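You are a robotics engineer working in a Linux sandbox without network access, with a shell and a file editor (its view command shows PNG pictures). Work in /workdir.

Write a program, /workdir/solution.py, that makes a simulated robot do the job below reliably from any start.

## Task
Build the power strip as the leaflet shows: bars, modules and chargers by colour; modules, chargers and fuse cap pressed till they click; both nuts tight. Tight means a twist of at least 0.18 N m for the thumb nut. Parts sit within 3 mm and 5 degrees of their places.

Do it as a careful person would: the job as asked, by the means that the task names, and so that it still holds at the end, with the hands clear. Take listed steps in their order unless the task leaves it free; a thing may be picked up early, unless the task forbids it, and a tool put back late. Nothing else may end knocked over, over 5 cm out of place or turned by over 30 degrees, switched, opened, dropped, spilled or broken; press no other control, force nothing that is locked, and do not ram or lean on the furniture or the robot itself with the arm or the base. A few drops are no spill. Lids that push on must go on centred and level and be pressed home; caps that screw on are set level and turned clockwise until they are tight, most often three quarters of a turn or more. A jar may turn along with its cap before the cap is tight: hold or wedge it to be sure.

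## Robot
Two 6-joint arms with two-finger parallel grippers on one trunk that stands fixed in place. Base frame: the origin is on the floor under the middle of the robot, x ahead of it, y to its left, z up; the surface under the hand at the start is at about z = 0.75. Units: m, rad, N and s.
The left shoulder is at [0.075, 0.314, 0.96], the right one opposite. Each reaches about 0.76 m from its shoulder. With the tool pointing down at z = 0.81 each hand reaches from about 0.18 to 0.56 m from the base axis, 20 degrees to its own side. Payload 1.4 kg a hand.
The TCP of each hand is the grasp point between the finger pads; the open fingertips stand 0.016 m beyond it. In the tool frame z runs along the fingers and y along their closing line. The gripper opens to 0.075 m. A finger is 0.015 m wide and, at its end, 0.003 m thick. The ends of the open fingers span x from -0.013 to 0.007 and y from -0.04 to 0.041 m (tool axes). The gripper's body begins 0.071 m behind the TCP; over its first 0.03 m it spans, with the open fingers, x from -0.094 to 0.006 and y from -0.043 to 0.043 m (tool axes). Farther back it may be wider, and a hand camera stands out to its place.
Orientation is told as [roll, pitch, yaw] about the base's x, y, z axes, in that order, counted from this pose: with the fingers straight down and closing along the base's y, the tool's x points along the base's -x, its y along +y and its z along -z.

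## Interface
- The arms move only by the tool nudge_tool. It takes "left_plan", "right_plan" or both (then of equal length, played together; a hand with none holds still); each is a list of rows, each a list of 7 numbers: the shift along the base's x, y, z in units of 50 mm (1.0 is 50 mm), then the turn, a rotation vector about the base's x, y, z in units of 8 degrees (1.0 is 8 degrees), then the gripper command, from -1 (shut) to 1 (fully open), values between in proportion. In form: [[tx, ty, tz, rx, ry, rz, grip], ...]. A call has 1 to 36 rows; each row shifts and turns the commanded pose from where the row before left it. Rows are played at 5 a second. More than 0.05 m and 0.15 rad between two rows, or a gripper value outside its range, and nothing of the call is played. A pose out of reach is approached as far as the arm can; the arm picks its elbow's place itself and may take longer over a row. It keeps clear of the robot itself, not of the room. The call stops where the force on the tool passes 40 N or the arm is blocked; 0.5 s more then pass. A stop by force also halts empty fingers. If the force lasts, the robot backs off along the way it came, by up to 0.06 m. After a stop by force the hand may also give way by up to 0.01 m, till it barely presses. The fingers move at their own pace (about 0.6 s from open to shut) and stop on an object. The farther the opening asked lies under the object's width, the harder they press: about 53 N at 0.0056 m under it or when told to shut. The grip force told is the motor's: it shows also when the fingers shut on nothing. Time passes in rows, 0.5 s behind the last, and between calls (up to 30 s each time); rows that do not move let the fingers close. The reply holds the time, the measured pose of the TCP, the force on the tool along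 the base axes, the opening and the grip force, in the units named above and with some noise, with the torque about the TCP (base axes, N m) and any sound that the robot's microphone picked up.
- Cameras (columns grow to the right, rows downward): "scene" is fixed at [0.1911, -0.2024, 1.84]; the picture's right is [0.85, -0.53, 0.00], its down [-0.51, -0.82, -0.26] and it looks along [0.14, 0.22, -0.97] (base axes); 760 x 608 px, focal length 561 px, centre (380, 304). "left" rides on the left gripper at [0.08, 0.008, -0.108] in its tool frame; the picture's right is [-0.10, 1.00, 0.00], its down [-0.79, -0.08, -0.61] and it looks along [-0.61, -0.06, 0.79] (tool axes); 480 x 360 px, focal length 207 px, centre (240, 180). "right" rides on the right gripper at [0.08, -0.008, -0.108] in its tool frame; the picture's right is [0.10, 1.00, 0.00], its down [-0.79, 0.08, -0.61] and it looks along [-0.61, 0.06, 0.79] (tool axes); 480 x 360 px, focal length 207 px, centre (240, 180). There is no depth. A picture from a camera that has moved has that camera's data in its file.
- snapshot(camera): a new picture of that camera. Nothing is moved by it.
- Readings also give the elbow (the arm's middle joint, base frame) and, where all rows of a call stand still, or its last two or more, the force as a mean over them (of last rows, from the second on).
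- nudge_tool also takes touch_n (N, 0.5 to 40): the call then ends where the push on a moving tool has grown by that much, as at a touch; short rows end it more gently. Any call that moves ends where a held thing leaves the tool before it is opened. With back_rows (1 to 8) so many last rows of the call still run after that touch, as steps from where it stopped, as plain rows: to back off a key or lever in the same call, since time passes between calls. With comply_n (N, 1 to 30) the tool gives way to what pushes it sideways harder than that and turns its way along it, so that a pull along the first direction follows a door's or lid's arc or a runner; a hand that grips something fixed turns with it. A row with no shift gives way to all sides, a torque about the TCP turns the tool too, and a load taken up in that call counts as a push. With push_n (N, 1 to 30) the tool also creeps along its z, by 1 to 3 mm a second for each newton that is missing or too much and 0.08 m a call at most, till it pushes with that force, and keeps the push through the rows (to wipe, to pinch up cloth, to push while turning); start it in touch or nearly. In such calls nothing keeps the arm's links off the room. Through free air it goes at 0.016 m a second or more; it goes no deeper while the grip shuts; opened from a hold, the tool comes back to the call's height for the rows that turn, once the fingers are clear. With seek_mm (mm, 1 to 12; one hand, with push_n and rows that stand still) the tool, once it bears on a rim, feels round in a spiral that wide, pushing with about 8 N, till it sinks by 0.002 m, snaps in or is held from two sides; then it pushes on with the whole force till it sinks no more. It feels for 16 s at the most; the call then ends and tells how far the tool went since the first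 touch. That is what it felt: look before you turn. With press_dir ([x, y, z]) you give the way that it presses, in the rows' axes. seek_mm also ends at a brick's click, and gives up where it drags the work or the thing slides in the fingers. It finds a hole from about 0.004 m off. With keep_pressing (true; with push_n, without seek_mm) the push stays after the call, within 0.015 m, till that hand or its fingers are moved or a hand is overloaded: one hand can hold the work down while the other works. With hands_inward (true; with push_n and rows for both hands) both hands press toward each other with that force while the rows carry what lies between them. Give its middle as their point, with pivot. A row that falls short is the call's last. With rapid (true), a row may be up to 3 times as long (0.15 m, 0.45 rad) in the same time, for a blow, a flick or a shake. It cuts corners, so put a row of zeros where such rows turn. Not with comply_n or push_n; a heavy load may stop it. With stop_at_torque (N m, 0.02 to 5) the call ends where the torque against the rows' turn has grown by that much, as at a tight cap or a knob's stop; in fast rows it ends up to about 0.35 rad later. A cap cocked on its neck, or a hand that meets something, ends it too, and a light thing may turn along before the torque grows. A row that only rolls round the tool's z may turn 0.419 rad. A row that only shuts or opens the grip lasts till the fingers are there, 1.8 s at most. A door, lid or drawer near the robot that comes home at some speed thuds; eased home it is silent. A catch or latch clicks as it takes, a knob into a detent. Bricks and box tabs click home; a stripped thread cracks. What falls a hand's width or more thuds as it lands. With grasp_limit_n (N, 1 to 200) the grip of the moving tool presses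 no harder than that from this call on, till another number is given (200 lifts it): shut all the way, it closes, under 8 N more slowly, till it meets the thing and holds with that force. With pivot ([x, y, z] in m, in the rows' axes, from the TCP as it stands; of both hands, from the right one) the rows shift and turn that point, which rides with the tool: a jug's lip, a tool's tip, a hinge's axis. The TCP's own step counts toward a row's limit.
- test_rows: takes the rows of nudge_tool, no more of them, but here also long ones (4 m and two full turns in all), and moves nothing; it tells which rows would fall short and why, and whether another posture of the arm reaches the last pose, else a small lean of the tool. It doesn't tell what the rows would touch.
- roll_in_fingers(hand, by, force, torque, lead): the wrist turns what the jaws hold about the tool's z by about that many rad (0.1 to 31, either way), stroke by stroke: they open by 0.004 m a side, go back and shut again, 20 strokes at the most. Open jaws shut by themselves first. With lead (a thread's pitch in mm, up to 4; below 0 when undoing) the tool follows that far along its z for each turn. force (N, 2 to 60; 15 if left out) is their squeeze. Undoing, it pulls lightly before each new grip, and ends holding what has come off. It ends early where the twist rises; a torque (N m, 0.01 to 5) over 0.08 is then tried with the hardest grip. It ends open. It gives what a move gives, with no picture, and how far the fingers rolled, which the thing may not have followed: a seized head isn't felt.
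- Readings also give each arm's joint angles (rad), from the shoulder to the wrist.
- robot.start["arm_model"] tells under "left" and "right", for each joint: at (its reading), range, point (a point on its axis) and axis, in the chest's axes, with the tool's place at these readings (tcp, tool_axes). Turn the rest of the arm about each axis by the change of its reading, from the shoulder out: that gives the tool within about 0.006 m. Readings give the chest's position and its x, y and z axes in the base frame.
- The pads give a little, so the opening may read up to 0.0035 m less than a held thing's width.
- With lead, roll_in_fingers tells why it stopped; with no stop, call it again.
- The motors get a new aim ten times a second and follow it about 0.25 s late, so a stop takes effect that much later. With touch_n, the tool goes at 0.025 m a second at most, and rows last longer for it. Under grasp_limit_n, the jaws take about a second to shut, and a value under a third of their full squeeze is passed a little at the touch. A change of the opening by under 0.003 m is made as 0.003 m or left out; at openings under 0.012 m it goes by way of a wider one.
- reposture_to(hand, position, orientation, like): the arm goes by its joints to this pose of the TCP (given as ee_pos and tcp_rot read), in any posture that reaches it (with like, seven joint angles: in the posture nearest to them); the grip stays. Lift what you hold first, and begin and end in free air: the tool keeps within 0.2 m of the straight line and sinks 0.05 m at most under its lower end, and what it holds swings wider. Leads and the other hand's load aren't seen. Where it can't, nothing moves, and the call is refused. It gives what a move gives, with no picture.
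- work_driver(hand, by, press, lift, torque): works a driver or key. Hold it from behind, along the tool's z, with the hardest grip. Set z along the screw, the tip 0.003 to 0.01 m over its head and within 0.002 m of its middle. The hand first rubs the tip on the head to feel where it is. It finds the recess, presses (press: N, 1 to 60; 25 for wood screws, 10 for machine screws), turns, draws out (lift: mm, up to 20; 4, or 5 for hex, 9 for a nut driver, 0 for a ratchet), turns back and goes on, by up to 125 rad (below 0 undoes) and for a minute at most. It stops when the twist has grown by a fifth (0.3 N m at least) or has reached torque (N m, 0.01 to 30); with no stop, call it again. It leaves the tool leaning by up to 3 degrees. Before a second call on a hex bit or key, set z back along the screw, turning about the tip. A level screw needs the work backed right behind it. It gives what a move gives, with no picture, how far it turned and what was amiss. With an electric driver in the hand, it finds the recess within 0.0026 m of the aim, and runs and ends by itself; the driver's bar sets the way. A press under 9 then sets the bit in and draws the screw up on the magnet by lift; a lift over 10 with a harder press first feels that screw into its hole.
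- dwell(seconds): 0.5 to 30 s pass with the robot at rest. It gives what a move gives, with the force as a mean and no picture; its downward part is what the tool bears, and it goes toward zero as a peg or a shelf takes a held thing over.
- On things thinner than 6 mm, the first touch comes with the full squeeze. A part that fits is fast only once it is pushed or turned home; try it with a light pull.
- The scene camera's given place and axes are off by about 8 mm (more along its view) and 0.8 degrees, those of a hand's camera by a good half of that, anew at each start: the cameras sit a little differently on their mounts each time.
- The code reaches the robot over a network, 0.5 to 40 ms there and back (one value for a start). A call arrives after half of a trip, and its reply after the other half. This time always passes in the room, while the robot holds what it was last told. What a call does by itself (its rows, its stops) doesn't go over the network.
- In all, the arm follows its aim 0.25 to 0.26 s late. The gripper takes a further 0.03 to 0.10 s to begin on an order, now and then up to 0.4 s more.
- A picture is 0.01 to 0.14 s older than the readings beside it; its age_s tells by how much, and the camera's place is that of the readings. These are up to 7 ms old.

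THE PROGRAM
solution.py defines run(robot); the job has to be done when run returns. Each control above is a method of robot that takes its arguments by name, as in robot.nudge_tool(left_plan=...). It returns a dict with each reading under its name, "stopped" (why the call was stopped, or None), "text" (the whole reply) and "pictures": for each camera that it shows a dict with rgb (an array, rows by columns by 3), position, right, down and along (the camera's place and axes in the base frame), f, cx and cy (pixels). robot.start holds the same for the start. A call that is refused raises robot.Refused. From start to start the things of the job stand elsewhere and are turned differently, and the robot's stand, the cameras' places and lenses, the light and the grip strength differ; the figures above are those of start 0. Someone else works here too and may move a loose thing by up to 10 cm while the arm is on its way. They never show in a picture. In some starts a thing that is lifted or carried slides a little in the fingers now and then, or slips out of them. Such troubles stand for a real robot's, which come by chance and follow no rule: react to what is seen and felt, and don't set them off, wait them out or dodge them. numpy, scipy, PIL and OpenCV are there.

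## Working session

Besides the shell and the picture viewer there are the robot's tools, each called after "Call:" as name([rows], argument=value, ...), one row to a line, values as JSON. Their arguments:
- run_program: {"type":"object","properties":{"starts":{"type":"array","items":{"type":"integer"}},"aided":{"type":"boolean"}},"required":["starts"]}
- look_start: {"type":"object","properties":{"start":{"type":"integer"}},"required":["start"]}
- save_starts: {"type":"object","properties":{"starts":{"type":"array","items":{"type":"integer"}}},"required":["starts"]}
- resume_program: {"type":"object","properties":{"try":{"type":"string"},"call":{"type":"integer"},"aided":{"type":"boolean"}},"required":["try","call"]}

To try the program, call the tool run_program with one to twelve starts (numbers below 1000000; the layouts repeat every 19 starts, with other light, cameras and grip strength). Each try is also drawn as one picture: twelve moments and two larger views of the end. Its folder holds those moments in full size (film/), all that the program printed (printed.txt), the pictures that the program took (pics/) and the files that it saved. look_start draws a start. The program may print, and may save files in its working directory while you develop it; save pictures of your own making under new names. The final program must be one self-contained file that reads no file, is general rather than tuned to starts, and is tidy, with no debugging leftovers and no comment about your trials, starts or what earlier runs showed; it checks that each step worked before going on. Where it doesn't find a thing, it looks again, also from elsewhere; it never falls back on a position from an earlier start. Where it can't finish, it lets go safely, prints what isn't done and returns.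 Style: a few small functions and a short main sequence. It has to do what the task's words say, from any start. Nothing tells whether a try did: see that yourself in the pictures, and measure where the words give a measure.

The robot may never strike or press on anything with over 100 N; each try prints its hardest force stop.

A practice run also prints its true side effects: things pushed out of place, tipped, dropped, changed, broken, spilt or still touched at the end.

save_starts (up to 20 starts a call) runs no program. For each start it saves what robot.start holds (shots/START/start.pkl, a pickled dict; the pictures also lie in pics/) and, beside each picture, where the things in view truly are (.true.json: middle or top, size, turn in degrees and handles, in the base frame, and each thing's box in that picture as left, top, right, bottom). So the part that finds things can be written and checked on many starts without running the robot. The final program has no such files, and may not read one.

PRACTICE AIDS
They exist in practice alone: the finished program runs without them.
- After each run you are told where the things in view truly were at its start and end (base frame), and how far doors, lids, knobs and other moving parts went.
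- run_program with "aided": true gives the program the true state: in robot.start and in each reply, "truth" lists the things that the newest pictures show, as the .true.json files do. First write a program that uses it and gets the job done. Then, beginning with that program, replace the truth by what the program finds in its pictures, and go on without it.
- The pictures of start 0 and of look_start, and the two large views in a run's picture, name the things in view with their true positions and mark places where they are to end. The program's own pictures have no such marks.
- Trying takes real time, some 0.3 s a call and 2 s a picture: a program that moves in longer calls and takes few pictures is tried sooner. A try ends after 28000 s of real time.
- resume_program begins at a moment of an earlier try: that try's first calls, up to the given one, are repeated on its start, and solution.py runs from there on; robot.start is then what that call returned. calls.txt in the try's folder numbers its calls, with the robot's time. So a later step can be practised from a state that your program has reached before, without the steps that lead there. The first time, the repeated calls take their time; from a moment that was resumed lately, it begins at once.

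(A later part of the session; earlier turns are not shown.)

```bash
cd /workdir && cat src/h_find.py src/i_plan.py
```

```text
# ---------------------------------------------------------------- finding things

CELL, BLANK = 2.5 * MM, 0.9
GRID = np.stack(np.meshgrid(0.08 + np.arange(360) * CELL, np.arange(600) * CELL - 0.73, indexing="ij"), -1)


def camera_of(world, view):
    world.recall(view.postures)
    return view.arm.where() @ view.arm.mount


def uncovered(view, scene, margin):
    """A mask of the pixels that lie clear of the scene's shapes."""
    mask = np.ones(view.extent[::-1], np.uint8)
    for shape, T in scene:
        points = apply(T, shape.points)
        pixels = np.int32(view.pixels(points).round())
        for index in np.unique(shape.owner[points[:, 2] > 0.02]):
            cv2.fillConvexPoly(mask, cv2.convexHull(pixels[(shape.owner == index) & (points[:, 2] > 0.02)]), 0)
    return cv2.erode(mask, np.ones((2 * margin + 1,) * 2))


def clarity(world, view, points):
    """Pixels of a grid of points in a view, and how well it shows them."""
    camera = camera_of(world, view)
    if view.free is None:
        free = uncovered(view, [(shape, inv(view.arm.mount) @ T) for shape, T in view.arm.hand()], 8)
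        free[int(0.8 * len(free)):] = 0
        view.free = np.minimum(cv2.distanceTransform(np.pad(free, 1), cv2.DIST_L2, 3)[1:-1, 1:-1] / 20, 1) ** 2
    local = apply(np.float32(inv(camera)), np.float32(points))
    pixels = np.float32(view.pixels(local))
    shown = cv2.remap(view.free, pixels, None, cv2.INTER_LINEAR) * (local[..., 2] > 0.03)
    return pixels, np.float32(shown * np.maximum((camera[2, 3] - points[..., 2]) * 0.25 / (local ** 2).sum(-1), 0) ** 3)


def features(image):
    """Brightness, tint and the strength of sharp edges."""
    slope = np.hypot(*[cv2.Sobel(image[..., 0], -1, k, 1 - k) for k in (0, 1)]) / 4
    return np.dstack([0.6 * (image[..., 0] - BLANK), image[..., 1:] / (image[..., :1] + 0.15), 0.25 * np.tanh(np.maximum(slope - 0.015, 0) * 14)])


def overview(world, views, height, masks=None):
    """The views' features laid onto a level plane; nil where none shows it, and where the masks cover it."""
    points = np.dstack([GRID, np.full(GRID.shape[:2], height)])
    total, weights = 0, 1e-3
    for view in views:
        pixels, weight = clarity(world, view, points)
        open_weight = weight * (cv2.remap(masks[view], pixels, None, cv2.INTER_NEAREST) if masks else 1)
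        total = total + features(cv2.remap(view.image, pixels, None, cv2.INTER_LINEAR)) * open_weight[..., None]
        weights = weights + (0.9 * open_weight + 0.1 * weight)[..., None]
    return total / weights


def stamp(shape, rest, height):
    """How a resting shape shows in an overview, with a rim of table, and a weight for each cell as last channel."""
    reach = int(size(apply(rest, shape.corners)[:, :2]).max() / CELL) + 8
    cells = np.stack(np.meshgrid(*[np.arange(-reach, reach + 0.1, 0.5) * CELL] * 2, indexing="ij"), -1)
    layers = []
    for slope in disc(0.9, 6):
        eye = pose([*slope, height + 1]) @ DOWN
        rays = apply(inv(eye), np.c_[cells.reshape(-1, 2), np.full(cells[..., 0].size, height)])
        hits = [shape.cast(inv(eye) @ rest, some) for some in np.array_split(rays, reach // 3)]
        depth, solid = [np.concatenate(column).reshape(cells.shape[:2]) for column in zip(*hits)]
        level = np.minimum(*[np.abs(depth - np.roll(depth, step, (0, 1))) for step in ENDS]) < 0.1 * MM
        colours = np.where(depth[..., None] < 9, shape.colours[solid] * (0.65 + 0.35 * level[..., None]), BLANK)
        layer = cv2.GaussianBlur(np.float32(np.dstack([colours @ OPPONENT.T, depth < 9])), (0, 0), 0.8)[::2, ::2]
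        layers.append(np.dstack([features(layer[..., :3]), layer[..., 3]]))
    image = np.mean(layers, 0)
    image[..., -1] += cv2.dilate(np.float32(image[..., -1] > 0.4), np.ones((9, 9))) * 0.4
    return image


def likely_poses(world, views, shape, rest, region=True, masks=None):
    """The poses at which the views look most like the resting shape, each after its score."""
    levels = apply(rest, shape.body)[:, 2]
    height = levels.max() - (0.5 if np.ptp(shape.body, axis=0)[1] < 5 * MM else 0.1) * np.ptp(levels)
    image, pattern = overview(world, views, height, masks), stamp(shape, rest, height)
    if np.ptp(shape.colours[0]) > 0.2:
        image[..., ::3] *= 0.25
        pattern[..., ::3] *= 0.25
    middle = len(pattern) // 2
    symmetric = (np.abs(pattern - pattern[::-1, ::-1]).sum((0, 1)) < 0.2 * np.abs(pattern).sum((0, 1)) + 1).all()
    best, best_yaw = np.zeros((2, *image.shape[:2]), np.float32)
    spectra = fft.rfft2(np.roll([*cv2.split(image), (image ** 2).sum(2)], middle, (1, 2)))
    for yaw in np.arange(0, 180 if symmetric else 360, np.clip(300 / middle - 2.5, 2, 15)):
        spin = cv2.getRotationMatrix2D((middle, middle), yaw, 1)
        *wanted, weight = [cv2.warpAffine(channel, spin, channel.shape) for channel in cv2.split(pattern)]
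        weight /= weight.sum()
        tint = (wanted * weight).sum((1, 2), keepdims=True)
        means = fft.irfft2(spectra * fft.rfft2(weight, best.shape).conj())
        match = fft.irfft2((spectra[:-1] * fft.rfft2((wanted - tint) * weight, best.shape).conj()).sum(0))
        scatter = means[-1] - (means[:-1] ** 2).sum(0) + (weight * (wanted - tint) ** 2).sum()
        score = 2 * match / (scatter + ((means[:-1] - tint) ** 2).sum(0)) * region
        best_yaw[score > best], best = yaw, np.maximum(best, score)
    peaks = np.argwhere((best > 0) & (best == cv2.dilate(best, np.ones((9, 9)))))
    peaks = peaks[np.argsort(-best[tuple(peaks.T)])[:20]]
    return [(best[i, j], pose([*GRID[i, j], 0]) @ turned(Z, best_yaw[i, j]) @ rest) for i, j in peaks]


def lying(shape, axes=np.eye(4), height=0.0):
    """The pose of a shape so turned that rests this many millimetres over the table."""
    return pose(Z * (TABLE + height * MM - apply(axes, shape.corners)[:, 2].min())) @ axes


def lying_doubt(part, mm, degrees, askew=1):
    return doubt((mm, mm, 0.4 + 0.4 * askew), (1.5 * askew, 0.4 * askew, degrees / 4) if part.long else (0.6 * askew, 0.6 * askew, degrees))


def usual_rests(part):
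    upright = np.eye(4)
    ways = {"chassis": [(upright, 2)], "deck": [(upright, 12)], "plate": [(upright, 12)], "fuse": [(upright, 3)],
            "bar": [(upright, 1.5), (turned(X, 90), 0)], "charger": [(upright, 4), (turned(Y, 90), 0)]}
    return [lying(part.shape, *way) for way in ways.get(part.kind, [(upright, 0)])]


def fallen_rests(part):
    """The further ways in which a part may come to lie once it has been moved."""
    flat, side, end = (np.eye(4), 0), (turned(X, 90), 0), (turned(Y, 90), 0)
    ways = {"bar": [(turned(X, 90), 8)], "deck": [flat], "plate": [flat], "charger": [side], "module": [side, end], "block": [side, end],
            "nut": [(turned(Y, 90) @ turned(Z, 22.5), 0)]}
    return [lying(part.shape, *way) for way in ways.get(part.kind, [end])]


def best_views(world, views, part):
    corners = apply(part.where(), part.shape.corners)
    return sorted(views, key=lambda view: -(clarity(world, view, corners[None])[1] ** 0.2).mean())


def agreement(world, views, part, count):
    """Fits a part to the views that show it best, and tells how well its edges and colours are borne out."""
    views, shares, votes = best_views(world, views, part)[:count + 2], [], [np.zeros((0, 2))]
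    for view in views:
        world.recall(view.postures)
        share = world.see(view.arm, view, part)
        shares += [] if share is None else [share]
        if len(shares) == count or (len(shares) >= 2 and max(shares) < 0.35):
            break
    for view in views if sum(shares) > 0.5 else []:
        camera = camera_of(world, view)
        votes.append(colour_votes(view, part.shape, inv(camera) @ part.where(), world.scene(camera, part)))
    return sum(shares) / max(len(shares), min(2, len(views))) * colour_fit(np.vstack(votes))


def overlaps(world, part, T):
    middle, margin = apply(T, part.shape.body.mean(0)), np.ptp(part.shape.body, axis=0).min() / 3
    inner = [(apply(inv(other.where()), middle), other.shape.body) for other in world.parts if other is not part]
    return any(((point > body.min(0) - margin) & (point < body.max(0) + margin)).all() for point, body in inner)


def settle_on(world, views, part, guesses, record=0.5):
    """Puts a part where the best of the guesses, each a pose and its doubt, leads; it counts as not found if none fits the views."""
    world.forget(part)
    before = best = world.saved()
    for T, spread in guesses:
        world.restore(before)
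        world.put(part, None, T, spread)
        share = agreement(world, views, part, 4) - 0.01 * (spread[4] / DEG - 0.6)
        note("guess", part.name, T[:3, 3] * 1e3, T[2, :3], share)  #D
        if share > record:
            record, best = share, world.saved()
    world.restore(best)
    return part in world.parts


def unknown(world, views, margin=1):
    return {view: uncovered(view, world.scene(camera_of(world, view)), margin) for view in views}


def guesses_in(world, views, part, rests, region, spread):
    """Guesses at where a part lies in one of these ways."""
    masks, poses = unknown(world, views), []
    for rest in rests:
        found = [guess for guess in likely_poses(world, views, part.shape, rest, region, masks) if not overlaps(world, part, guess[1])]
        poses += [T for score, T in found[:5] if score > max(found[0][0] - 0.15, 0.07)]
        note("discover", part.name, [round(float(g[0]), 2) for g in found[:5]])  #D
    return [(other, spread) for T in poses for other in lookalikes(part, T)]


def lookalikes(part, T):
    """A pose, and those that are easily mistaken for it."""
    if part.kind == "bar" and (T[2, 2] > 0.5 or T[2, 3] < TABLE + 3 * MM):
        return [pose([*T[:2, 3], 0]) @ turned(Z, heading(T[:3, 0])) @ rest for rest in usual_rests(part)]
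    yaws = (0,) if part.long else (0, 180) if T[2, 2] < 0.5 else (0, 90) if part.kind == "module" else (0,)
    middle = pose(apply(T, part.shape.body.mean(0)))
    return [middle @ turned(Z, yaw) @ inv(middle) @ T for yaw in yaws]


TUMBLES = [turned(Z, yaw) @ turned(axis, tilt) for axis, tilt, yaws in
           ((X, 0, 180), (X, 45, 360), (Y, 45, 360), (X, 90, 180), (Y, 90, 180)) for yaw in range(0, yaws, yaws // 6)]
FLIPS = [turned(X, roll) @ turned(Z, yaw) for roll in (0, 180) for yaw in (0, 90)]


def support(sights, shape, T):
    """By how much the edges that bear a pose out outweigh those that are missing."""
    seen = [(visible_edges(view, shape, frame @ T, others), frame @ T) for view, frame, others in sights]
    return sum(edges.weight.sum() * (edges.scores(shown[None], 1.0)[0] - 0.3) for edges, shown in seen if len(edges.points))


def tumbled(world, views, part, place):
    """The pose, turned any way about a place, at which a small part fits the views best."""
    sights = [(view, inv(camera_of(world, view)), world.scene(camera_of(world, view), part)) for view in views]
    middle = pose(part.shape.middle)
    poses = [pose(place) @ inv(middle)]
    for turns, spread in ((TUMBLES, doubt(7, 13)), (FLIPS, doubt(2.5, 5))):
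        poses = [best_guess(sights, part.shape, T @ middle @ axes @ inv(middle), np.diag(spread ** 2)) for T in poses for axes in turns]
        poses = sorted(poses, key=lambda T: -support(sights, part.shape, T))[:3]
    return poses[0]


def find_leaflet(world, views, leaflet):
    """Adds the leaflet, which stands behind the work, as an obstacle."""
    foot, behind = SHAPES["leaflet foot"], GRID[..., 0] - max(part.where()[0, 3] for part in world.parts if part.long)
    found = likely_poses(world, views, foot, lying(foot), (behind > 0.03) & (behind < 0.22), unknown(world, views, 4))
    for score, T in [guess for guess in found if abs(guess[1][0, 0]) > 0.8][:1]:
        note("discover", "leaflet", [round(float(score), 2)])  #D
        world.put(leaflet, None, T @ turned(Z, 0 if T[0, 0] > 0 else 180) @ shifted(-4), doubt(1, 1))


def beside(chassis):
    """The cells where parts may lie: not far in front of the chassis, where the table ends."""
    return GRID[..., 0] > chassis.where()[0, 3] - 0.21


# ---------------------------------------------------------------- planning

def box_points(low, high, spacing):
    points = np.stack(np.meshgrid(*[np.linspace(a, b, int((b - a) / spacing) + 2) for a, b in zip(low, high)]), -1)
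    return points[((points == low) | (points == high)).any(-1)] * MM


def finger_points():
    rows = [[z] + [np.interp(z, FINGER_LEVELS[:, 0], column) for column in FINGER_LEVELS.T[1:]] for z in np.arange(16, -66, -4.5)]
    return np.array([(x, side * y, z) for z, far, close, *faces in rows for y in faces for side in ENDS
                     for x in np.linspace(far, close, int((close - far) / 6) + 2)]) * MM


# The robot's chest, with as much of the space under it as a hand rises when it lifts a part.
CHEST_LOW, CHEST_HIGH = np.array([(-0.163, -0.45, 0.78), (0.163, 0.45, 0.88)])
SIGHT_LINE = np.linspace((80, 0, -108), (0, 0, 16), 16) * MM
FINGER_POINTS = finger_points()
BULK_POINTS = np.vstack([box_points((-94, -46, -101), (6, 46, -69), 13), box_points((-80, -36, -210), (-8, 36, -101), 25),
                         box_points((-94, -43, -66), (-80, 43, -54), 15),
                         apply(shifted(80, 0, -108) @ turned(Y, -37.6), box_points((-22, -31, -30), (7, 31, 2), 13))])


def fingers_at(opening):
    return FINGER_POINTS + np.sign(FINGER_POINTS) * Y * opening / 2


def body_room(places):
    """How far these points stay from the robot's chest and shoulders."""
    return min(np.maximum(CHEST_LOW - places, places - CHEST_HIGH).max(1).min(), size(np.abs(places[:, :2]) - (0.06, 0.3)).min() - 0.055)


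def overhang(places):
    """How far these points have to move ahead to be well in front of the robot's chest."""
    return ((CHEST_HIGH[0] + 0.025 - places[..., 0]) * (np.abs(places) < CHEST_HIGH + 0.02).all(-1)).max(-1)


class Relief:
    """The heights of all known things over the table, in cells of a millimetre."""

    def __init__(self, world, without=()):
        heights = np.full((900, 1500), TABLE, np.float32)
        solids = [apply(part.where(), solid) for part in world.parts if part not in without for solid in part.shape.solids]
        solids += [apply(part.home, STAND) for part in world.parts if part.fitted and part.kind in ("deck", "plate")]
        for solid in sorted(solids, key=lambda solid: solid[:, 2].max()):
            cv2.fillConvexPoly(heights, cv2.convexHull(self.cells(solid)[:, ::-1].copy()), solid[:, 2].max())
        self.heights = {0: heights}

    def cells(self, points):
        return np.clip((points[..., :2] - GRID[0, 0]) / MM + 0.5, 0, [899, 1499]).astype(np.int32)

    def room(self, poses, points, margin):
        """How high the points stay, at each pose, over whatever lies within the margin (mm) of them."""
        if margin not in self.heights:
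            self.heights[margin] = cv2.dilate(self.heights[0], cv2.getStructuringElement(cv2.MORPH_ELLIPSE, (2 * margin + 1,) * 2))
        if len(poses) > 500:
            return np.concatenate([self.room(half, points, margin) for half in np.array_split(poses, 2)])
        places = apply_each(poses, points)
        cells = self.cells(places)
        return (places[..., 2] - self.heights[margin][cells[..., 0], cells[..., 1]]).min(1)


# How each kind is gripped: the closing line as a turn of the part's y, the width, the middle of the pads and a cost.
HOLDS = {
    "bar": [(np.eye(4), 3, (0, 0, z), cost) for z, cost in ((3, 0), (5, 1), (7, 2.5))]
    + [(turned(X, -90), 18, (0, y, 0), y - 7) for y in (7.5, 8.5, 9.5)],
    "deck": [(np.eye(4), 56, (0, 0, z), cost) for z, cost in ((2, 0), (5, 1))]
    + [(turned(Z, 90), 5, (0, y, z), 2 * z - 22 + abs(y) / 20) for y in (-10, 0, 10) for z in (14, 15.5)],
    "plate": [(np.eye(4), 58, (0, 0, z), cost) for z, cost in ((2, 0), (5, 1))] + [(turned(Z, 90), 8.7, (0, 0, 4), 3)],
    "module": [(turned(Z, yaw), 40, (0, 0, z), cost) for yaw in (0, 90) for z, cost in ((22, 0), (25, 1))],
    "block": [(turned(Z, yaw), width, (0, 0, z), cost) for yaw, width in ((0, 56), (90, 34)) for z, cost in ((13, 0), (16, 0.5))],
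    "nut": [(turned(Z, 11.25 * k), (28.6, 28, 26.4, 28)[k % 4], (0, 0, z), cost + (3, 4, 0, 4)[k % 4])
            for k in range(16) for z, cost in ((12, 0), (15, 0.5), (19, 3))],
    "fuse": [(turned(Z, yaw), 6.3, (0, 0, 29), 0) for yaw in range(0, 180, 20)] + [(np.eye(4), 6.3, (-x, 0, 31), x) for x in (6, 7, 8)],
    "cap": [(turned(Z, yaw), 20.3, (0, 0, z), cost) for yaw in range(0, 180, 15) for z, cost in ((16, 0), (21, 1))],
    "charger": [(turned(Z, yaw), width, (x, 0, z), abs(z - 28) / 8 + abs(x) / 4) for yaw, width in ((0, 33), (90, 22))
                for z in (10, 19, 28, 37) for x in ((0,) if yaw else (-8, -4, 0, 4, 8))]
    + [(turned(X, 90), 44, (x, 0, 22), 4) for x in (-13, 13)]}
PAD = shifted(0, 0, 8)
# How much wider than a part the fingers may open, each with the room (mm) that they then need.
GAPES = ((14 * MM, 4), (9 * MM, 2), (5 * MM, 1))


class Grasps:
    """All ways to hold a part: the tool's pose in its frame, the width between the fingers, and a cost.

    A bar taken with the hand leaning sideways tips to lie flat between the pads, so it is then held otherwise than taken."""

    def __init__(self, part, alongs=None):
        alongs = alongs or {"bar": range(-64, 65, 32), "plate": (-50, 0, 50)}.get(part.kind, (0,))
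        rolls = {"bar": range(-10, 11) if part.tipped() else range(-42, 43, 3), "deck": range(-9, 10, 3), "plate": (-6, 0, 6)}.get(part.kind, (0,))
        pitches = range(-42, 43, 6) if part.long else range(-175, 181, 5) if part.kind == "charger" or part.tipped() else range(-42, 61, 3)
        shorts = {"nut": (0, 5), "cap": (0, 5), "module": (0, -10)}.get(part.kind, (0,))
        hands, rows = np.array([turned(Y, -pitch) @ DOWN @ inv(PAD) for pitch in pitches]), []
        for (line, width, middle, cost), along, flip, roll, short in product(HOLDS[part.kind], alongs, (0, 180), rolls, shorts):
            pads = shifted(along) @ shifted(*middle) @ line @ turned(Z, flip) @ shifted(-short)
            pinch = shifted(z=(1 - middle[2]) / 2 * (width == 3))
            taken = pads @ pinch @ turned(X, roll) @ inv(pinch) @ hands
            cost += abs(along) * (1 + cost) / 25 + 1.5 * abs(short) + abs(roll) * (3 if width == 18 else 0.5)
            rows += zip(taken, pads @ hands if width == 3 else taken, repeat(width * MM), repeat(cost))
        self.taken, self.held, self.widths, self.costs = map(np.array, zip(*rows))


def raised(poses, height):
    poses = np.array(poses)
    poses[..., 2, 3] += height
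    return poses


def reach_costs(arm, hands, lift=0.045):
    """The cost of working at each of these tool poses; infinite beyond the arm's reach."""
    q, above = arm.joints_for(hands), arm.joints_for(raised(hands, lift))
    room = np.minimum(joint_room(q), joint_room(above))
    lean, stretch = np.arccos(np.clip(-hands[..., 2, 2], -1, 1)), np.maximum(45 * DEG - q[..., 2], 0)
    cost = (lean / (30 * DEG)) ** 2 + 2 * np.maximum(1 - room / (20 * DEG), 0) ** 2 + 0.1 * q[..., 5] ** 2 + (stretch / (6 * DEG)) ** 2
    return np.where((room > 2 * DEG) & (lean < 62 * DEG) & (q[..., 0] * arm.side > -1.15) & (q[..., 1] > 0), cost, np.inf)


def crowd_costs(relief, hands, widths):
    """The cost of the open hand's nearness to other things; infinite where it would touch them."""
    costs = np.interp(relief.room(hands, BULK_POINTS, 7), [0, 5 * MM, 18 * MM], [18, 3, 0], np.inf)
    for width in np.unique(widths):
        chosen = np.flatnonzero((widths == width) & np.isfinite(costs))
        costs[chosen] += np.select([relief.room(hands[chosen], fingers_at(width + gape), margin) > 0.7 * MM for gape, margin in GAPES],
                                   [0, 0.5, 2], np.inf)
        for index in chosen[hands[chosen, 0, 3] < 0.35]:
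            room = body_room(apply(hands[index], np.vstack([fingers_at(width + 0.014), BULK_POINTS])))
            costs[index] += np.interp(room, [2 * MM, 14 * MM, 28 * MM], [40, 8, 0], np.inf) + 100 * overhang(apply(hands[index], SIGHT_LINE))
    return costs


def cheapest_way(world, part, grasps, goals, stops):
    """The cheapest chain of carries from where a part lies to a goal, by way of the stops.

    Gives its first carry: the arm, the grasp, and the number of the goal or stop at which it ends."""
    places, relief = np.array([part.where(), *goals, *stops]), Relief(world, [part])
    holds = [grasps.taken] + [grasps.held] * (len(places) - 1)
    needs = [(0.015, 1)] + [(0.045, 2)] * len(goals) + [(0.03, 1)] * len(stops)
    costs = np.array([[weight * reach_costs(arm, place @ hold, lift) + (np.inf if arm.held else grasps.costs / 2) for arm in world.arms]
                      for place, hold, (lift, weight) in zip(places, holds, needs)], np.float32)
    costs[0] += 5 * sum(size((places[0] @ grasps.taken - failed)[:, :3, :3]).max(1) < 0.25 for failed in part.failed)
    checked = set()
    while True:
        reached, carries = np.r_[0, np.full(len(places) - 1, np.inf)], {0: []}
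        for _ in range(3):
            taken = reached[:, None, None] + costs
            total = (taken.min(0) + costs).reshape(len(places), -1) + 3
            for end in np.flatnonzero(total.min(1) < reached):
                arm, grasp = divmod(total[end].argmin(), len(grasps.held))
                start = taken[:, arm, grasp].argmin()
                reached[end], carries[end] = total[end].min(), carries[start] + [(arm, grasp, end)]
        goal = 1 + reached[1:1 + len(goals)].argmin()
        if goal not in carries:
            if part.parent not in world.arms:
                world.forget(part)
            raise Trouble("no hand can bring it to its place")
        fresh = {0, *[end for _, _, end in carries[goal]]} - checked
        if not fresh:
            arm, grasp, end = carries[goal][0]
            note("way", part.name, reached[goal], [(int(a), int(g), int(e)) for a, g, e in carries[goal]], len(goals), len(checked))  #D
            return world.arms[arm], (grasps.taken[grasp], grasps.held[grasp], grasps.widths[grasp]), end - 1
        for index in fresh:
            open_ = np.flatnonzero(np.isfinite(costs[index]).any(0))
            costs[index][:, open_] += crowd_costs(relief, places[index] @ holds[index][open_], grasps.widths[open_])
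        checked |= fresh


def route(world, arm, T):
    """Readings along the lowest way to a tool pose that passes clear over everything, and in front of the robot's chest."""
    relief, goal = Relief(world, [arm.held]), arm.joints_for(T)
    load = [apply(arm.held.local, arm.held.shape.points[::5])] if arm.held else []
    points = np.vstack([fingers_at(max(arm.width, arm.opening))[::3], BULK_POINTS, *load])
    count = int(np.abs((goal - arm.q) * [2, 2, 2, 1.3, 1.3, 1]).max() / (0.08 if arm.held else 0.12)) + 1
    level = np.array([arm.where(q) for q in np.linspace(arm.q, goal, count + 1)])
    level[:, 0, 3] += overhang(apply_each(level, points))
    needed = np.maximum((0.035 if arm.held and arm.held.long else 0.018) - relief.room(level, points, 18), 0)
    lifts = np.minimum(np.maximum.accumulate(needed), np.maximum.accumulate(needed[::-1])[::-1])
    poses = np.array([arm.where(), level[0], *raised(level, lifts), level[-1], arm.where(goal)])
    joints = arm.joints_for(poses[1:][np.abs(np.diff(poses, axis=0)).max((1, 2)) > 2 * MM][:-1])
    joints[:, 3:] = np.clip(joints, JOINT_LOW + 0.02, JOINT_HIGH - 0.02)[:, 3:]
    note("route", arm.name, count, lifts.max(), relief.room(np.array([arm.where(q) for q in [*joints, goal]]), points, 4).min())  #D
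    return [*joints, goal]
```

```bash
cd /workdir && cat src/j_survey.py; sed -n 1,260p src/k_skills.py
```

```text
# ---------------------------------------------------------------- looking around

# Where the left hand looks from (x, y, z, yaw, pitch); the right hand mirrors it.
LOOKOUTS = [(0.29, 0.46, 0.93, 0, -6), (0.43, 0.46, 0.93, 10, 6), (0.55, 0.42, 0.93, 10, 20), (0.53, 0.22, 0.93, 0, 14),
            (0.41, 0.29, 0.93, 0, 0), (0.29, 0.26, 0.93, 0, -6), (0.32, 0.08, 0.94, 0, -4), (0.46, 0.08, 0.94, -10, 10)]
PARKED = (0.26, 0.48, 0.95, 20, 0)
KIT = ["deck", "face plate", "red module", "blue module", "green module", "black module", "grey module",
       "end block", "end block", "brown bar", "green bar", "blue bar", "fuse cap", "leaflet", "thumb nut", "thumb nut",
       "white module", "red charger", "blue charger", "charger holder", "fuse holder", "fuse", "white charger"]
RANDOM = np.random.default_rng(0)


def lookout(arm, x, y, z, yaw, pitch):
    return hand_pose([x, arm.side * y, z], arm.side * yaw, pitch)


def other_lookouts():
    return LOOKOUTS + RANDOM.uniform(-1, 1, (len(LOOKOUTS), 5)) * (0.02, 0.03, 0.02, 20, 0) - (0, 0, 0.01, 0, 0)


def find_chassis(rig, arm, views):
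    """Finds the chassis in one arm's views, which also measures that arm's errors."""
    world, chassis = rig.world, rig.chassis
    for view in views[::-1]:
        before = world.saved()
        for _, T in likely_poses(world, [view], chassis.shape, *usual_rests(chassis))[:1]:
            if chassis not in world.parts:
                world.put(chassis, None, T, doubt((50, 50, 0.1), (0.02, 0.02, 20)))
            world.hint(arm, chassis, T, doubt(7, 4))
            if (world.see(arm, view, chassis) or 0) > 0.55 and agreement(world, [v for v in views if v is not view], chassis, 9) > 0.6:
                return True
        world.restore(before)
    return False


def survey(rig, arm, places):
    """Looks over one half of the table, and measures the hand camera's place and the arm's errors on the way."""
    views = []
    for place, opening in zip(places, [OPEN, 0.055, 0.035, 0.015] * 2):
        arm.opening = opening
        rig.swing(arm, lookout(arm, *place), rest=2)
        views.append((rig.view(arm), arm.width))
    arm.mount, views = fit_mount(views, arm.mount)[0], [view for view, _ in views]
    with rig.world.looking_back():
        if not find_chassis(rig, arm, views):
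            raise Trouble("the chassis was not found")
    (x, y), share = rig.chassis.where()[:2, 3], 1
    for ahead, aside, *rest in ((-0.03, 0.10, 0.88, -80, 10), (-0.05, 0.02, 0.90, -130, 5), (-0.03, 0.12, 0.88, 45, 5)):
        T = lookout(arm, min(x + ahead, 0.47), max(y * arm.side + aside, 0.06), *rest)
        if joint_room(arm.joints_for(T)) > 0:
            rig.swing(arm, T, rest=2)
            views.append(rig.view(arm))
            share = rig.world.see(arm, views[-1], rig.chassis) or share
    if share < 0.5:
        raise Trouble("the chassis is not where it was")
    rig.swing(arm, lookout(arm, *PARKED))
    return views


def holder_guesses(world):
    """Where the chargers' holder may be, to judge by those that stand in it."""
    standing = [part.where() for part in world.parts if part.kind == "charger" and part.where()[2, 2] > 0.9]
    return [pose([*T[:2, 3], TABLE]) @ turned(Z, heading(T[:3, 0])) @ shifted(x) for T in standing for x in (-58, 0, 58)]


def identify(rig, views, part, region=True, hunches=()):
    """Finds a part of the kit in the views, by a search of a region of the table or at one of the hunches."""
    world, region = rig.world, beside(rig.chassis) & region
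    with world.looking_back():
        if part.name == "leaflet":
            return find_leaflet(world, views, part)
        if part.name == "charger holder" and settle_on(world, views, part, zip(holder_guesses(world), repeat(lying_doubt(part, 4, 15)))):
            return True
        if part.name == "fuse" and len(part.failed) % 2 == 0:
            holder = rig.kit[KIT.index("fuse holder")]
            if holder in world.parts and not part.failed or identify(rig, views, holder, region):
                world.put(part, holder, shifted(z=3), doubt(0.3, 1))
            return part in world.parts
        world.forget(part)
        guesses = [*hunches, *guesses_in(world, views, part, usual_rests(part), region, lying_doubt(part, 6, 10))]
        if part.failed:
            guesses += guesses_in(world, views, part, fallen_rests(part), region, lying_doubt(part, 6, 10, 6))
        return settle_on(world, views, part, guesses)


def take_stock(rig):
    """Measures both arms and finds the parts of the kit."""
    places = other_lookouts() if rig.kit else LOOKOUTS
    rig.world.restore(rig.blank)
    rig.kit = [rig.world.add(name) for name in KIT]
    for arm in rig.arms:
        rig.swing(arm, lookout(arm, *PARKED))
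    views = [view for arm in rig.arms for view in survey(rig, arm, places)]
    for part in rig.kit * 2:
        if part not in rig.world.parts:
            identify(rig, views, part)
    rig.spots = [part.where()[:2, 3] for part in rig.world.parts if part.kind in ("module", "block")]


# ---------------------------------------------------------------- picking up and setting down

def backed(hand, height):
    """A tool pose drawn up along the fingers' faces."""
    return moved(hand, unit(Z - hand[2, 1] * hand[:3, 1]) * height)


def park(rig, arm):
    if not arm.held and size(gap(arm.where(), lookout(arm, *PARKED))[:3]) > 0.04:
        rig.follow(arm, route(rig.world, arm, lookout(arm, *PARKED)))


def travel(rig, arm, T):
    park(rig, rig.other(arm))
    rig.follow(arm, route(rig.world, arm, T), rest=2)


def distance(part, point):
    inside = apply(inv(part.where()), point)
    return size(inside - np.clip(inside, part.shape.low, part.shape.high))


def slips(part, eye=None):
    """How a part may have moved since it was last seen: it slides down and swings between the fingers, or is nudged on the table.

    Left out is what this eye could not tell: a hand sees its own bar edge on, the other one sees small parts
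    from too far, and a shaded bar shows no ends."""
    if not isinstance(part.parent, Arm):
        return [] if part.parent else [np.diag(doubt((4, 4, 0), (0, 0, 1.5 if part.long else 6)) ** 2)]
    slide = np.r_[part.parent.where()[2, :3] * [4 * MM, 0, 4 * MM], 0, 0, 0]
    swing = carried(PAD, part.local)[:, 4] * 6 * DEG
    if eye and (part.kind == "bar" if eye is part.parent else not part.long):
        return []
    if part.shape is SHADED_BAR:
        return [np.diag(doubt(0.2, 0.2) ** 2) + np.outer(swing, swing) / 4]
    return [np.diag(doubt((2 if part.long else 0.8, 0.3, 1.5), 0.5) ** 2) + np.outer(slide, slide) + np.outer(swing, swing)]


def look(rig, arm, *wanted):
    """Measures the wanted things and those near a hand in a new picture. Gives those that are where they should be.

    The fuse is too slim to be told from the fingers that hold it."""
    view, world = rig.view(arm), rig.world
    near = [p for p in world.parts if p.kind != "leaflet" and not (p.kind == "fuse" and p is arm.held)
            and (p in wanted or distance(p, arm.where()[:3, 3]) < 0.08)]
    for part in near:
        if part.shape is SHADED_BAR and part.parent is rig.other(arm):
            world.loosen(part, slips(part)[0] / 16)
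    seen = [p for p in sorted(near, key=lambda p: p is not arm.held) if (world.see(arm, view, p, slips(p, arm)) or 0) >= p.proof]
    return seen + [part.parent for part in seen]


def screened(arm):
    """Tells whether the robot's chest is in the way of a hand's camera."""
    return overhang(apply(arm.where(), SIGHT_LINE)) > 0.012


def sunk(world, part):
    """A part's pose, lowered onto whatever lies under it."""
    return raised(part.where(), -max(Relief(world, [part]).room(part.where()[None], part.shape.points, 0)[0], 0))


def find_again(rig, part):
    """Looks for a part around where it was last, then from ever more places."""
    last, views = sunk(rig.world, part), []
    posts = [(arm, lookout(arm, *place)) for arm in rig.arms for place in other_lookouts()]
    posts.sort(key=lambda post: size(post[1][:3, 3] - last[:3, 3]))
    part.shape, part.inspected = SHAPES[part.name], False
    for group, reach in ((posts[:4], 0.14), (posts[4:8], 0.3), (posts[8:], 2.0)):
        for arm, T in sorted(group, key=lambda post: post[0].side):
            travel(rig, arm, T)
            views.append(rig.view(arm))
        if identify(rig, views, part, size(GRID - last[:2, 3]) < reach, [(last, doubt(mm, mm)) for mm in (2, 5, 10)]):
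            return
    raise Trouble("it was not found")


def inspect(rig, arm, part):
    """Makes sure, from near by, that a part does not lie in a way that only looks alike."""
    part.inspected, before = True, part.where()
    guesses = [(T, lying_doubt(part, 4, 4)) for T in lookalikes(part, before)]
    if len(guesses) > 1 and not part.long:
        views, known = [rig.view(arm)], rig.world.saved()
        if not settle_on(rig.world, views, part, guesses) or size(gap(part.where(), before)[3:]) < 1:
            return rig.world.restore(known)
        raise Trouble("it lies another way round")


def gape(world, part, hand, width):
    """How far the fingers can open around a part."""
    relief = Relief(world, [part])
    fitting = [extra for extra, margin in GAPES if relief.room(hand[None], fingers_at(width + extra), margin)[0] > 0]
    return min(width + max(fitting, default=GAPES[-1][0] + MM), OPEN)


def let_go(rig, arm, part):
    arm.held = None
    rig.ease(arm)
    rig.grip(arm, gape(rig.world, part, arm.where(), arm.width + MM))
    rig.line(arm, backed(arm.where(), 0.045))


def scoop(rig, arm, hand, width):
    """Sets the fingertips on the table beside a flat part, and slides them outward off whatever lies in front of it."""
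    rig.line(arm, hand, press=5, learn=0)
    arm.opening = width + 2 * MM
    rig.line(arm, moved(hand, hand[:3, 1] * np.sign(hand[0, 1]) * 6 * MM), 0.002, press=2, learn=0)
    rig.follow(arm, [arm.q], press=6, learn=0)


def approach(rig, arm, part, grasp, width):
    """Brings the open fingers around a part, looking at it on the way."""
    tips = apply(part.where() @ grasp, fingers_at(width + 0.025))[:, 2].min()
    clear = apply(part.where(), part.shape.corners)[:, 2].max() - tips + 6 * MM
    arm.opening = min(width + 0.025, OPEN)
    above = backed(part.where() @ grasp, clear + 0.02)
    travel(rig, arm, moved(above, X * overhang(apply(above, SIGHT_LINE))))
    if not part.inspected:
        inspect(rig, arm, part)
    for _ in range(2):
        if part not in look(rig, arm, part) and not screened(arm):
            rig.world.forget(part)
            raise Trouble("it is not where it was")
        hand = part.where() @ grasp
        arm.opening = gape(rig.world, part, hand, width)
        rig.reach(arm, backed(hand, clear), 1.5 * MM)
    rig.reach(arm, hand, (2.5 if part.kind == "bar" else 1.2) * MM)
    if clear < 11 * MM:
        scoop(rig, arm, hand, width)


def holds(arm):
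    return arm.held and arm.width > max(arm.held_width - 5 * MM, 0.8 * MM)


def lift(rig, arm):
    """Draws the held part up, ever harder if it sticks."""
    top = raised(arm.where(), 0.03)
    for pull in (0, 3, 6, 10, 15, 21):
        rig.line(arm, top, 0.006, press=-pull, learn=0)
        if arm.where()[2, 3] > top[2, 3] - 0.014:
            break
    else:
        raise Trouble("it is stuck")
    if pull:
        rig.follow(arm, [arm.q], learn=0)


def pick(rig, arm, part, taken, held, width):
    world, giver, tips = rig.world, part.parent, not np.allclose(taken, held)
    part.taken, leans = part.where() @ taken, size(gap(taken, held)[3:]) > 14 * DEG
    approach(rig, arm, part, taken @ shifted(z=-6 * leans), width)
    if leans:
        rig.line(arm, part.where() @ taken, press=2, learn=0)
    look(rig, arm); told(part)  #D
    part.home = part.home if giver in rig.arms else part.where()
    for squeeze in (6,) if tips else (15,) if width == 18 * MM else (15, 200) if part.long else (200,):
        rig.grip(arm, 0, squeeze)
    if not max(width - 4 * MM, MM) < arm.width < width + (6 if tips else 4) * MM:
        raise Trouble("the fingers did not close on it")
    world.attach(part, arm, doubt((0.5, 4, 0.5), (40 if tips else 3, 1, 5)))
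    world.expect(part, inv(held), doubt((50, 0.5, 50), (1, 50, 1)))
    arm.held, arm.held_width, part.shape = part, width, SHAPES[part.name]
    if giver in rig.arms:
        let_go(rig, giver, part)
    else:
        lift(rig, arm)
    if tips:
        rig.grip(arm, 0)
    if part not in look(rig, arm, part) and not ((part.long or part.kind == "fuse" or screened(arm)) and holds(arm)):
        raise Trouble("it is not held as it should be")
    told(part); note("in hand", gap(part.local, inv(held)), arm.width)  #D


def free_stops(rig, part):
    """Poses at which a part can be left for a while: where it lies or other parts lay; for the plate, farther out on its stand."""
    fallen = part.parent is None and part.tipped()
    if part.kind == "plate" and part.parent is None and part.where()[0, 3] < CHEST_HIGH[0] + 0.07:
        return [moved(part.where(), X * out) for out in (0.02, 0.026, 0.032)]
    if part.long or part.kind == "fuse" and not fallen:
        return []
    rest = lying(part.shape, pose(axes=part.where()[:3, :3])) if fallen else usual_rests(part)[-1]
    spots = rig.spots + [part.where()[:2, 3]] * (part.parent is None)
    stops = np.array([pose([*spot, 0]) @ turned(Z, yaw) @ rest for spot in spots for yaw in range(0, 360, 15)])
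    return list(stops[Relief(rig.world, [part]).room(stops, part.shape.points[::3], 4) > -MM])


def set_down(rig, arm, T):
    part = arm.held
    travel(rig, arm, raised(T, 0.02) @ inv(part.local))
    look(rig, arm)
    with suppress(Trouble):
        rig.reach(arm, raised(T, 5 * MM) @ inv(part.local), 1.5 * MM)
    rig.line(arm, T @ inv(part.local), 0.004, press=1.5, learn=0)
    part.shape = SHAPES[part.name]
    rig.world.put(part, None, T, lying_doubt(part, 3, 4))
    let_go(rig, arm, part)


def offer(rig, part):
    """Lifts a bar that lies flat by its edges and holds it up tilted, so that the other hand can take it by its faces."""
    T = part.where()
    side = 1 if T[1, 3] > 0 else -1
    lying_ahead = turned(Z, 90 * np.sign(T[1, 0]) - heading(T[:3, 0])) @ pose(axes=T[:3, :3])
    meeting = pose([0.35, -0.06 * side, 0.87]) @ turned(Z, -50 * side) @ turned(Y, -45) @ lying_ahead
    arm, grasp, _ = cheapest_way(rig.world, part, Grasps(part, [45 * side * np.sign(T[1, 0])]), [meeting], [])
    pick(rig, arm, part, *grasp)
    travel(rig, arm, meeting @ inv(part.local))
    return Grasps(part, [-10 * side * np.sign(T[1, 0])])


def put_away(rig, arm):
    """Sets the held part down where it came from or on a free spot, or else right where it is."""
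    part = arm.held
    stops = np.array([part.home, *free_stops(rig, part)])
    hands = stops @ inv(part.local)
    costs = reach_costs(arm, hands, 0.02) + crowd_costs(Relief(rig.world, [part]), hands, np.full(len(hands), arm.width))
    set_down(rig, arm, stops[costs.argmin()] if np.isfinite(costs.min()) else sunk(rig.world, part))


def lose(rig, part):
    """Notes that a part has left the hand. Right over its seat it has dropped into it; else it has to be looked for."""
    if part.seat is not None and size(offset(rig, part, part.seat)[:3] * [1, 1, 0.1]) < 4 * MM:
        _, _, depth, pushes = FITS[part.kind]
        return rig.world.put(part, rig.chassis, raised(part.seat, depth * MM * (len(pushes) > 1)), doubt((1, 1, 3), 2))
    rig.world.attach(part, None, doubt(1, 1))
    rig.world.forget(part)


def measure_held(rig, arm):
    """Measures the held part anew; a small one that does not show has slid far down."""
    part = arm.held
    part.shape = SHAPES[part.name]
    rig.world.attach(part, arm, slips(part)[0] * part.long)
    if part not in look(rig, arm, part) and not (part.long or part.kind == "fuse"):
        rig.world.put(part, arm, inv(arm.where()) @ raised(part.where(), -0.014), slips(part)[0])
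        look(rig, arm, part)


def free_hands(rig, for_good=False):
    """Empties the hands after trouble. On its way to its seat, a part that cannot be left on the table is kept for another try."""
    for arm in rig.arms:
        part = arm.held
        if holds(arm):
            measure_held(rig, arm)
            if for_good or part.seat is None or free_stops(rig, part):
                put_away(rig, arm)
        elif part or arm.opening == 0:
            if part:
                lose(rig, part)
            let_go(rig, arm, part)


# ---------------------------------------------------------------- putting in place

# For each kind: its height in place, how far above that it meets a rim, and is past it (mm), and the pushes that seat it (N).
CLICK = [14, 22, 29, 34, 34]
TIGHT = 0.36
FITS = {"bar": (17, 20, 4, [5]), "deck": (28, 41, 31, [4]), "module": (33.1, 4, 3, CLICK), "block": (33, 36, 28, [4]),
        "plate": (53, 16, 3, [6]), "nut": (63, 6, 3, [2]), "fuse": (49, 16, 14.5, [14, 22, 30, 30]), "cap": (61, 12, 2.8, CLICK),
```

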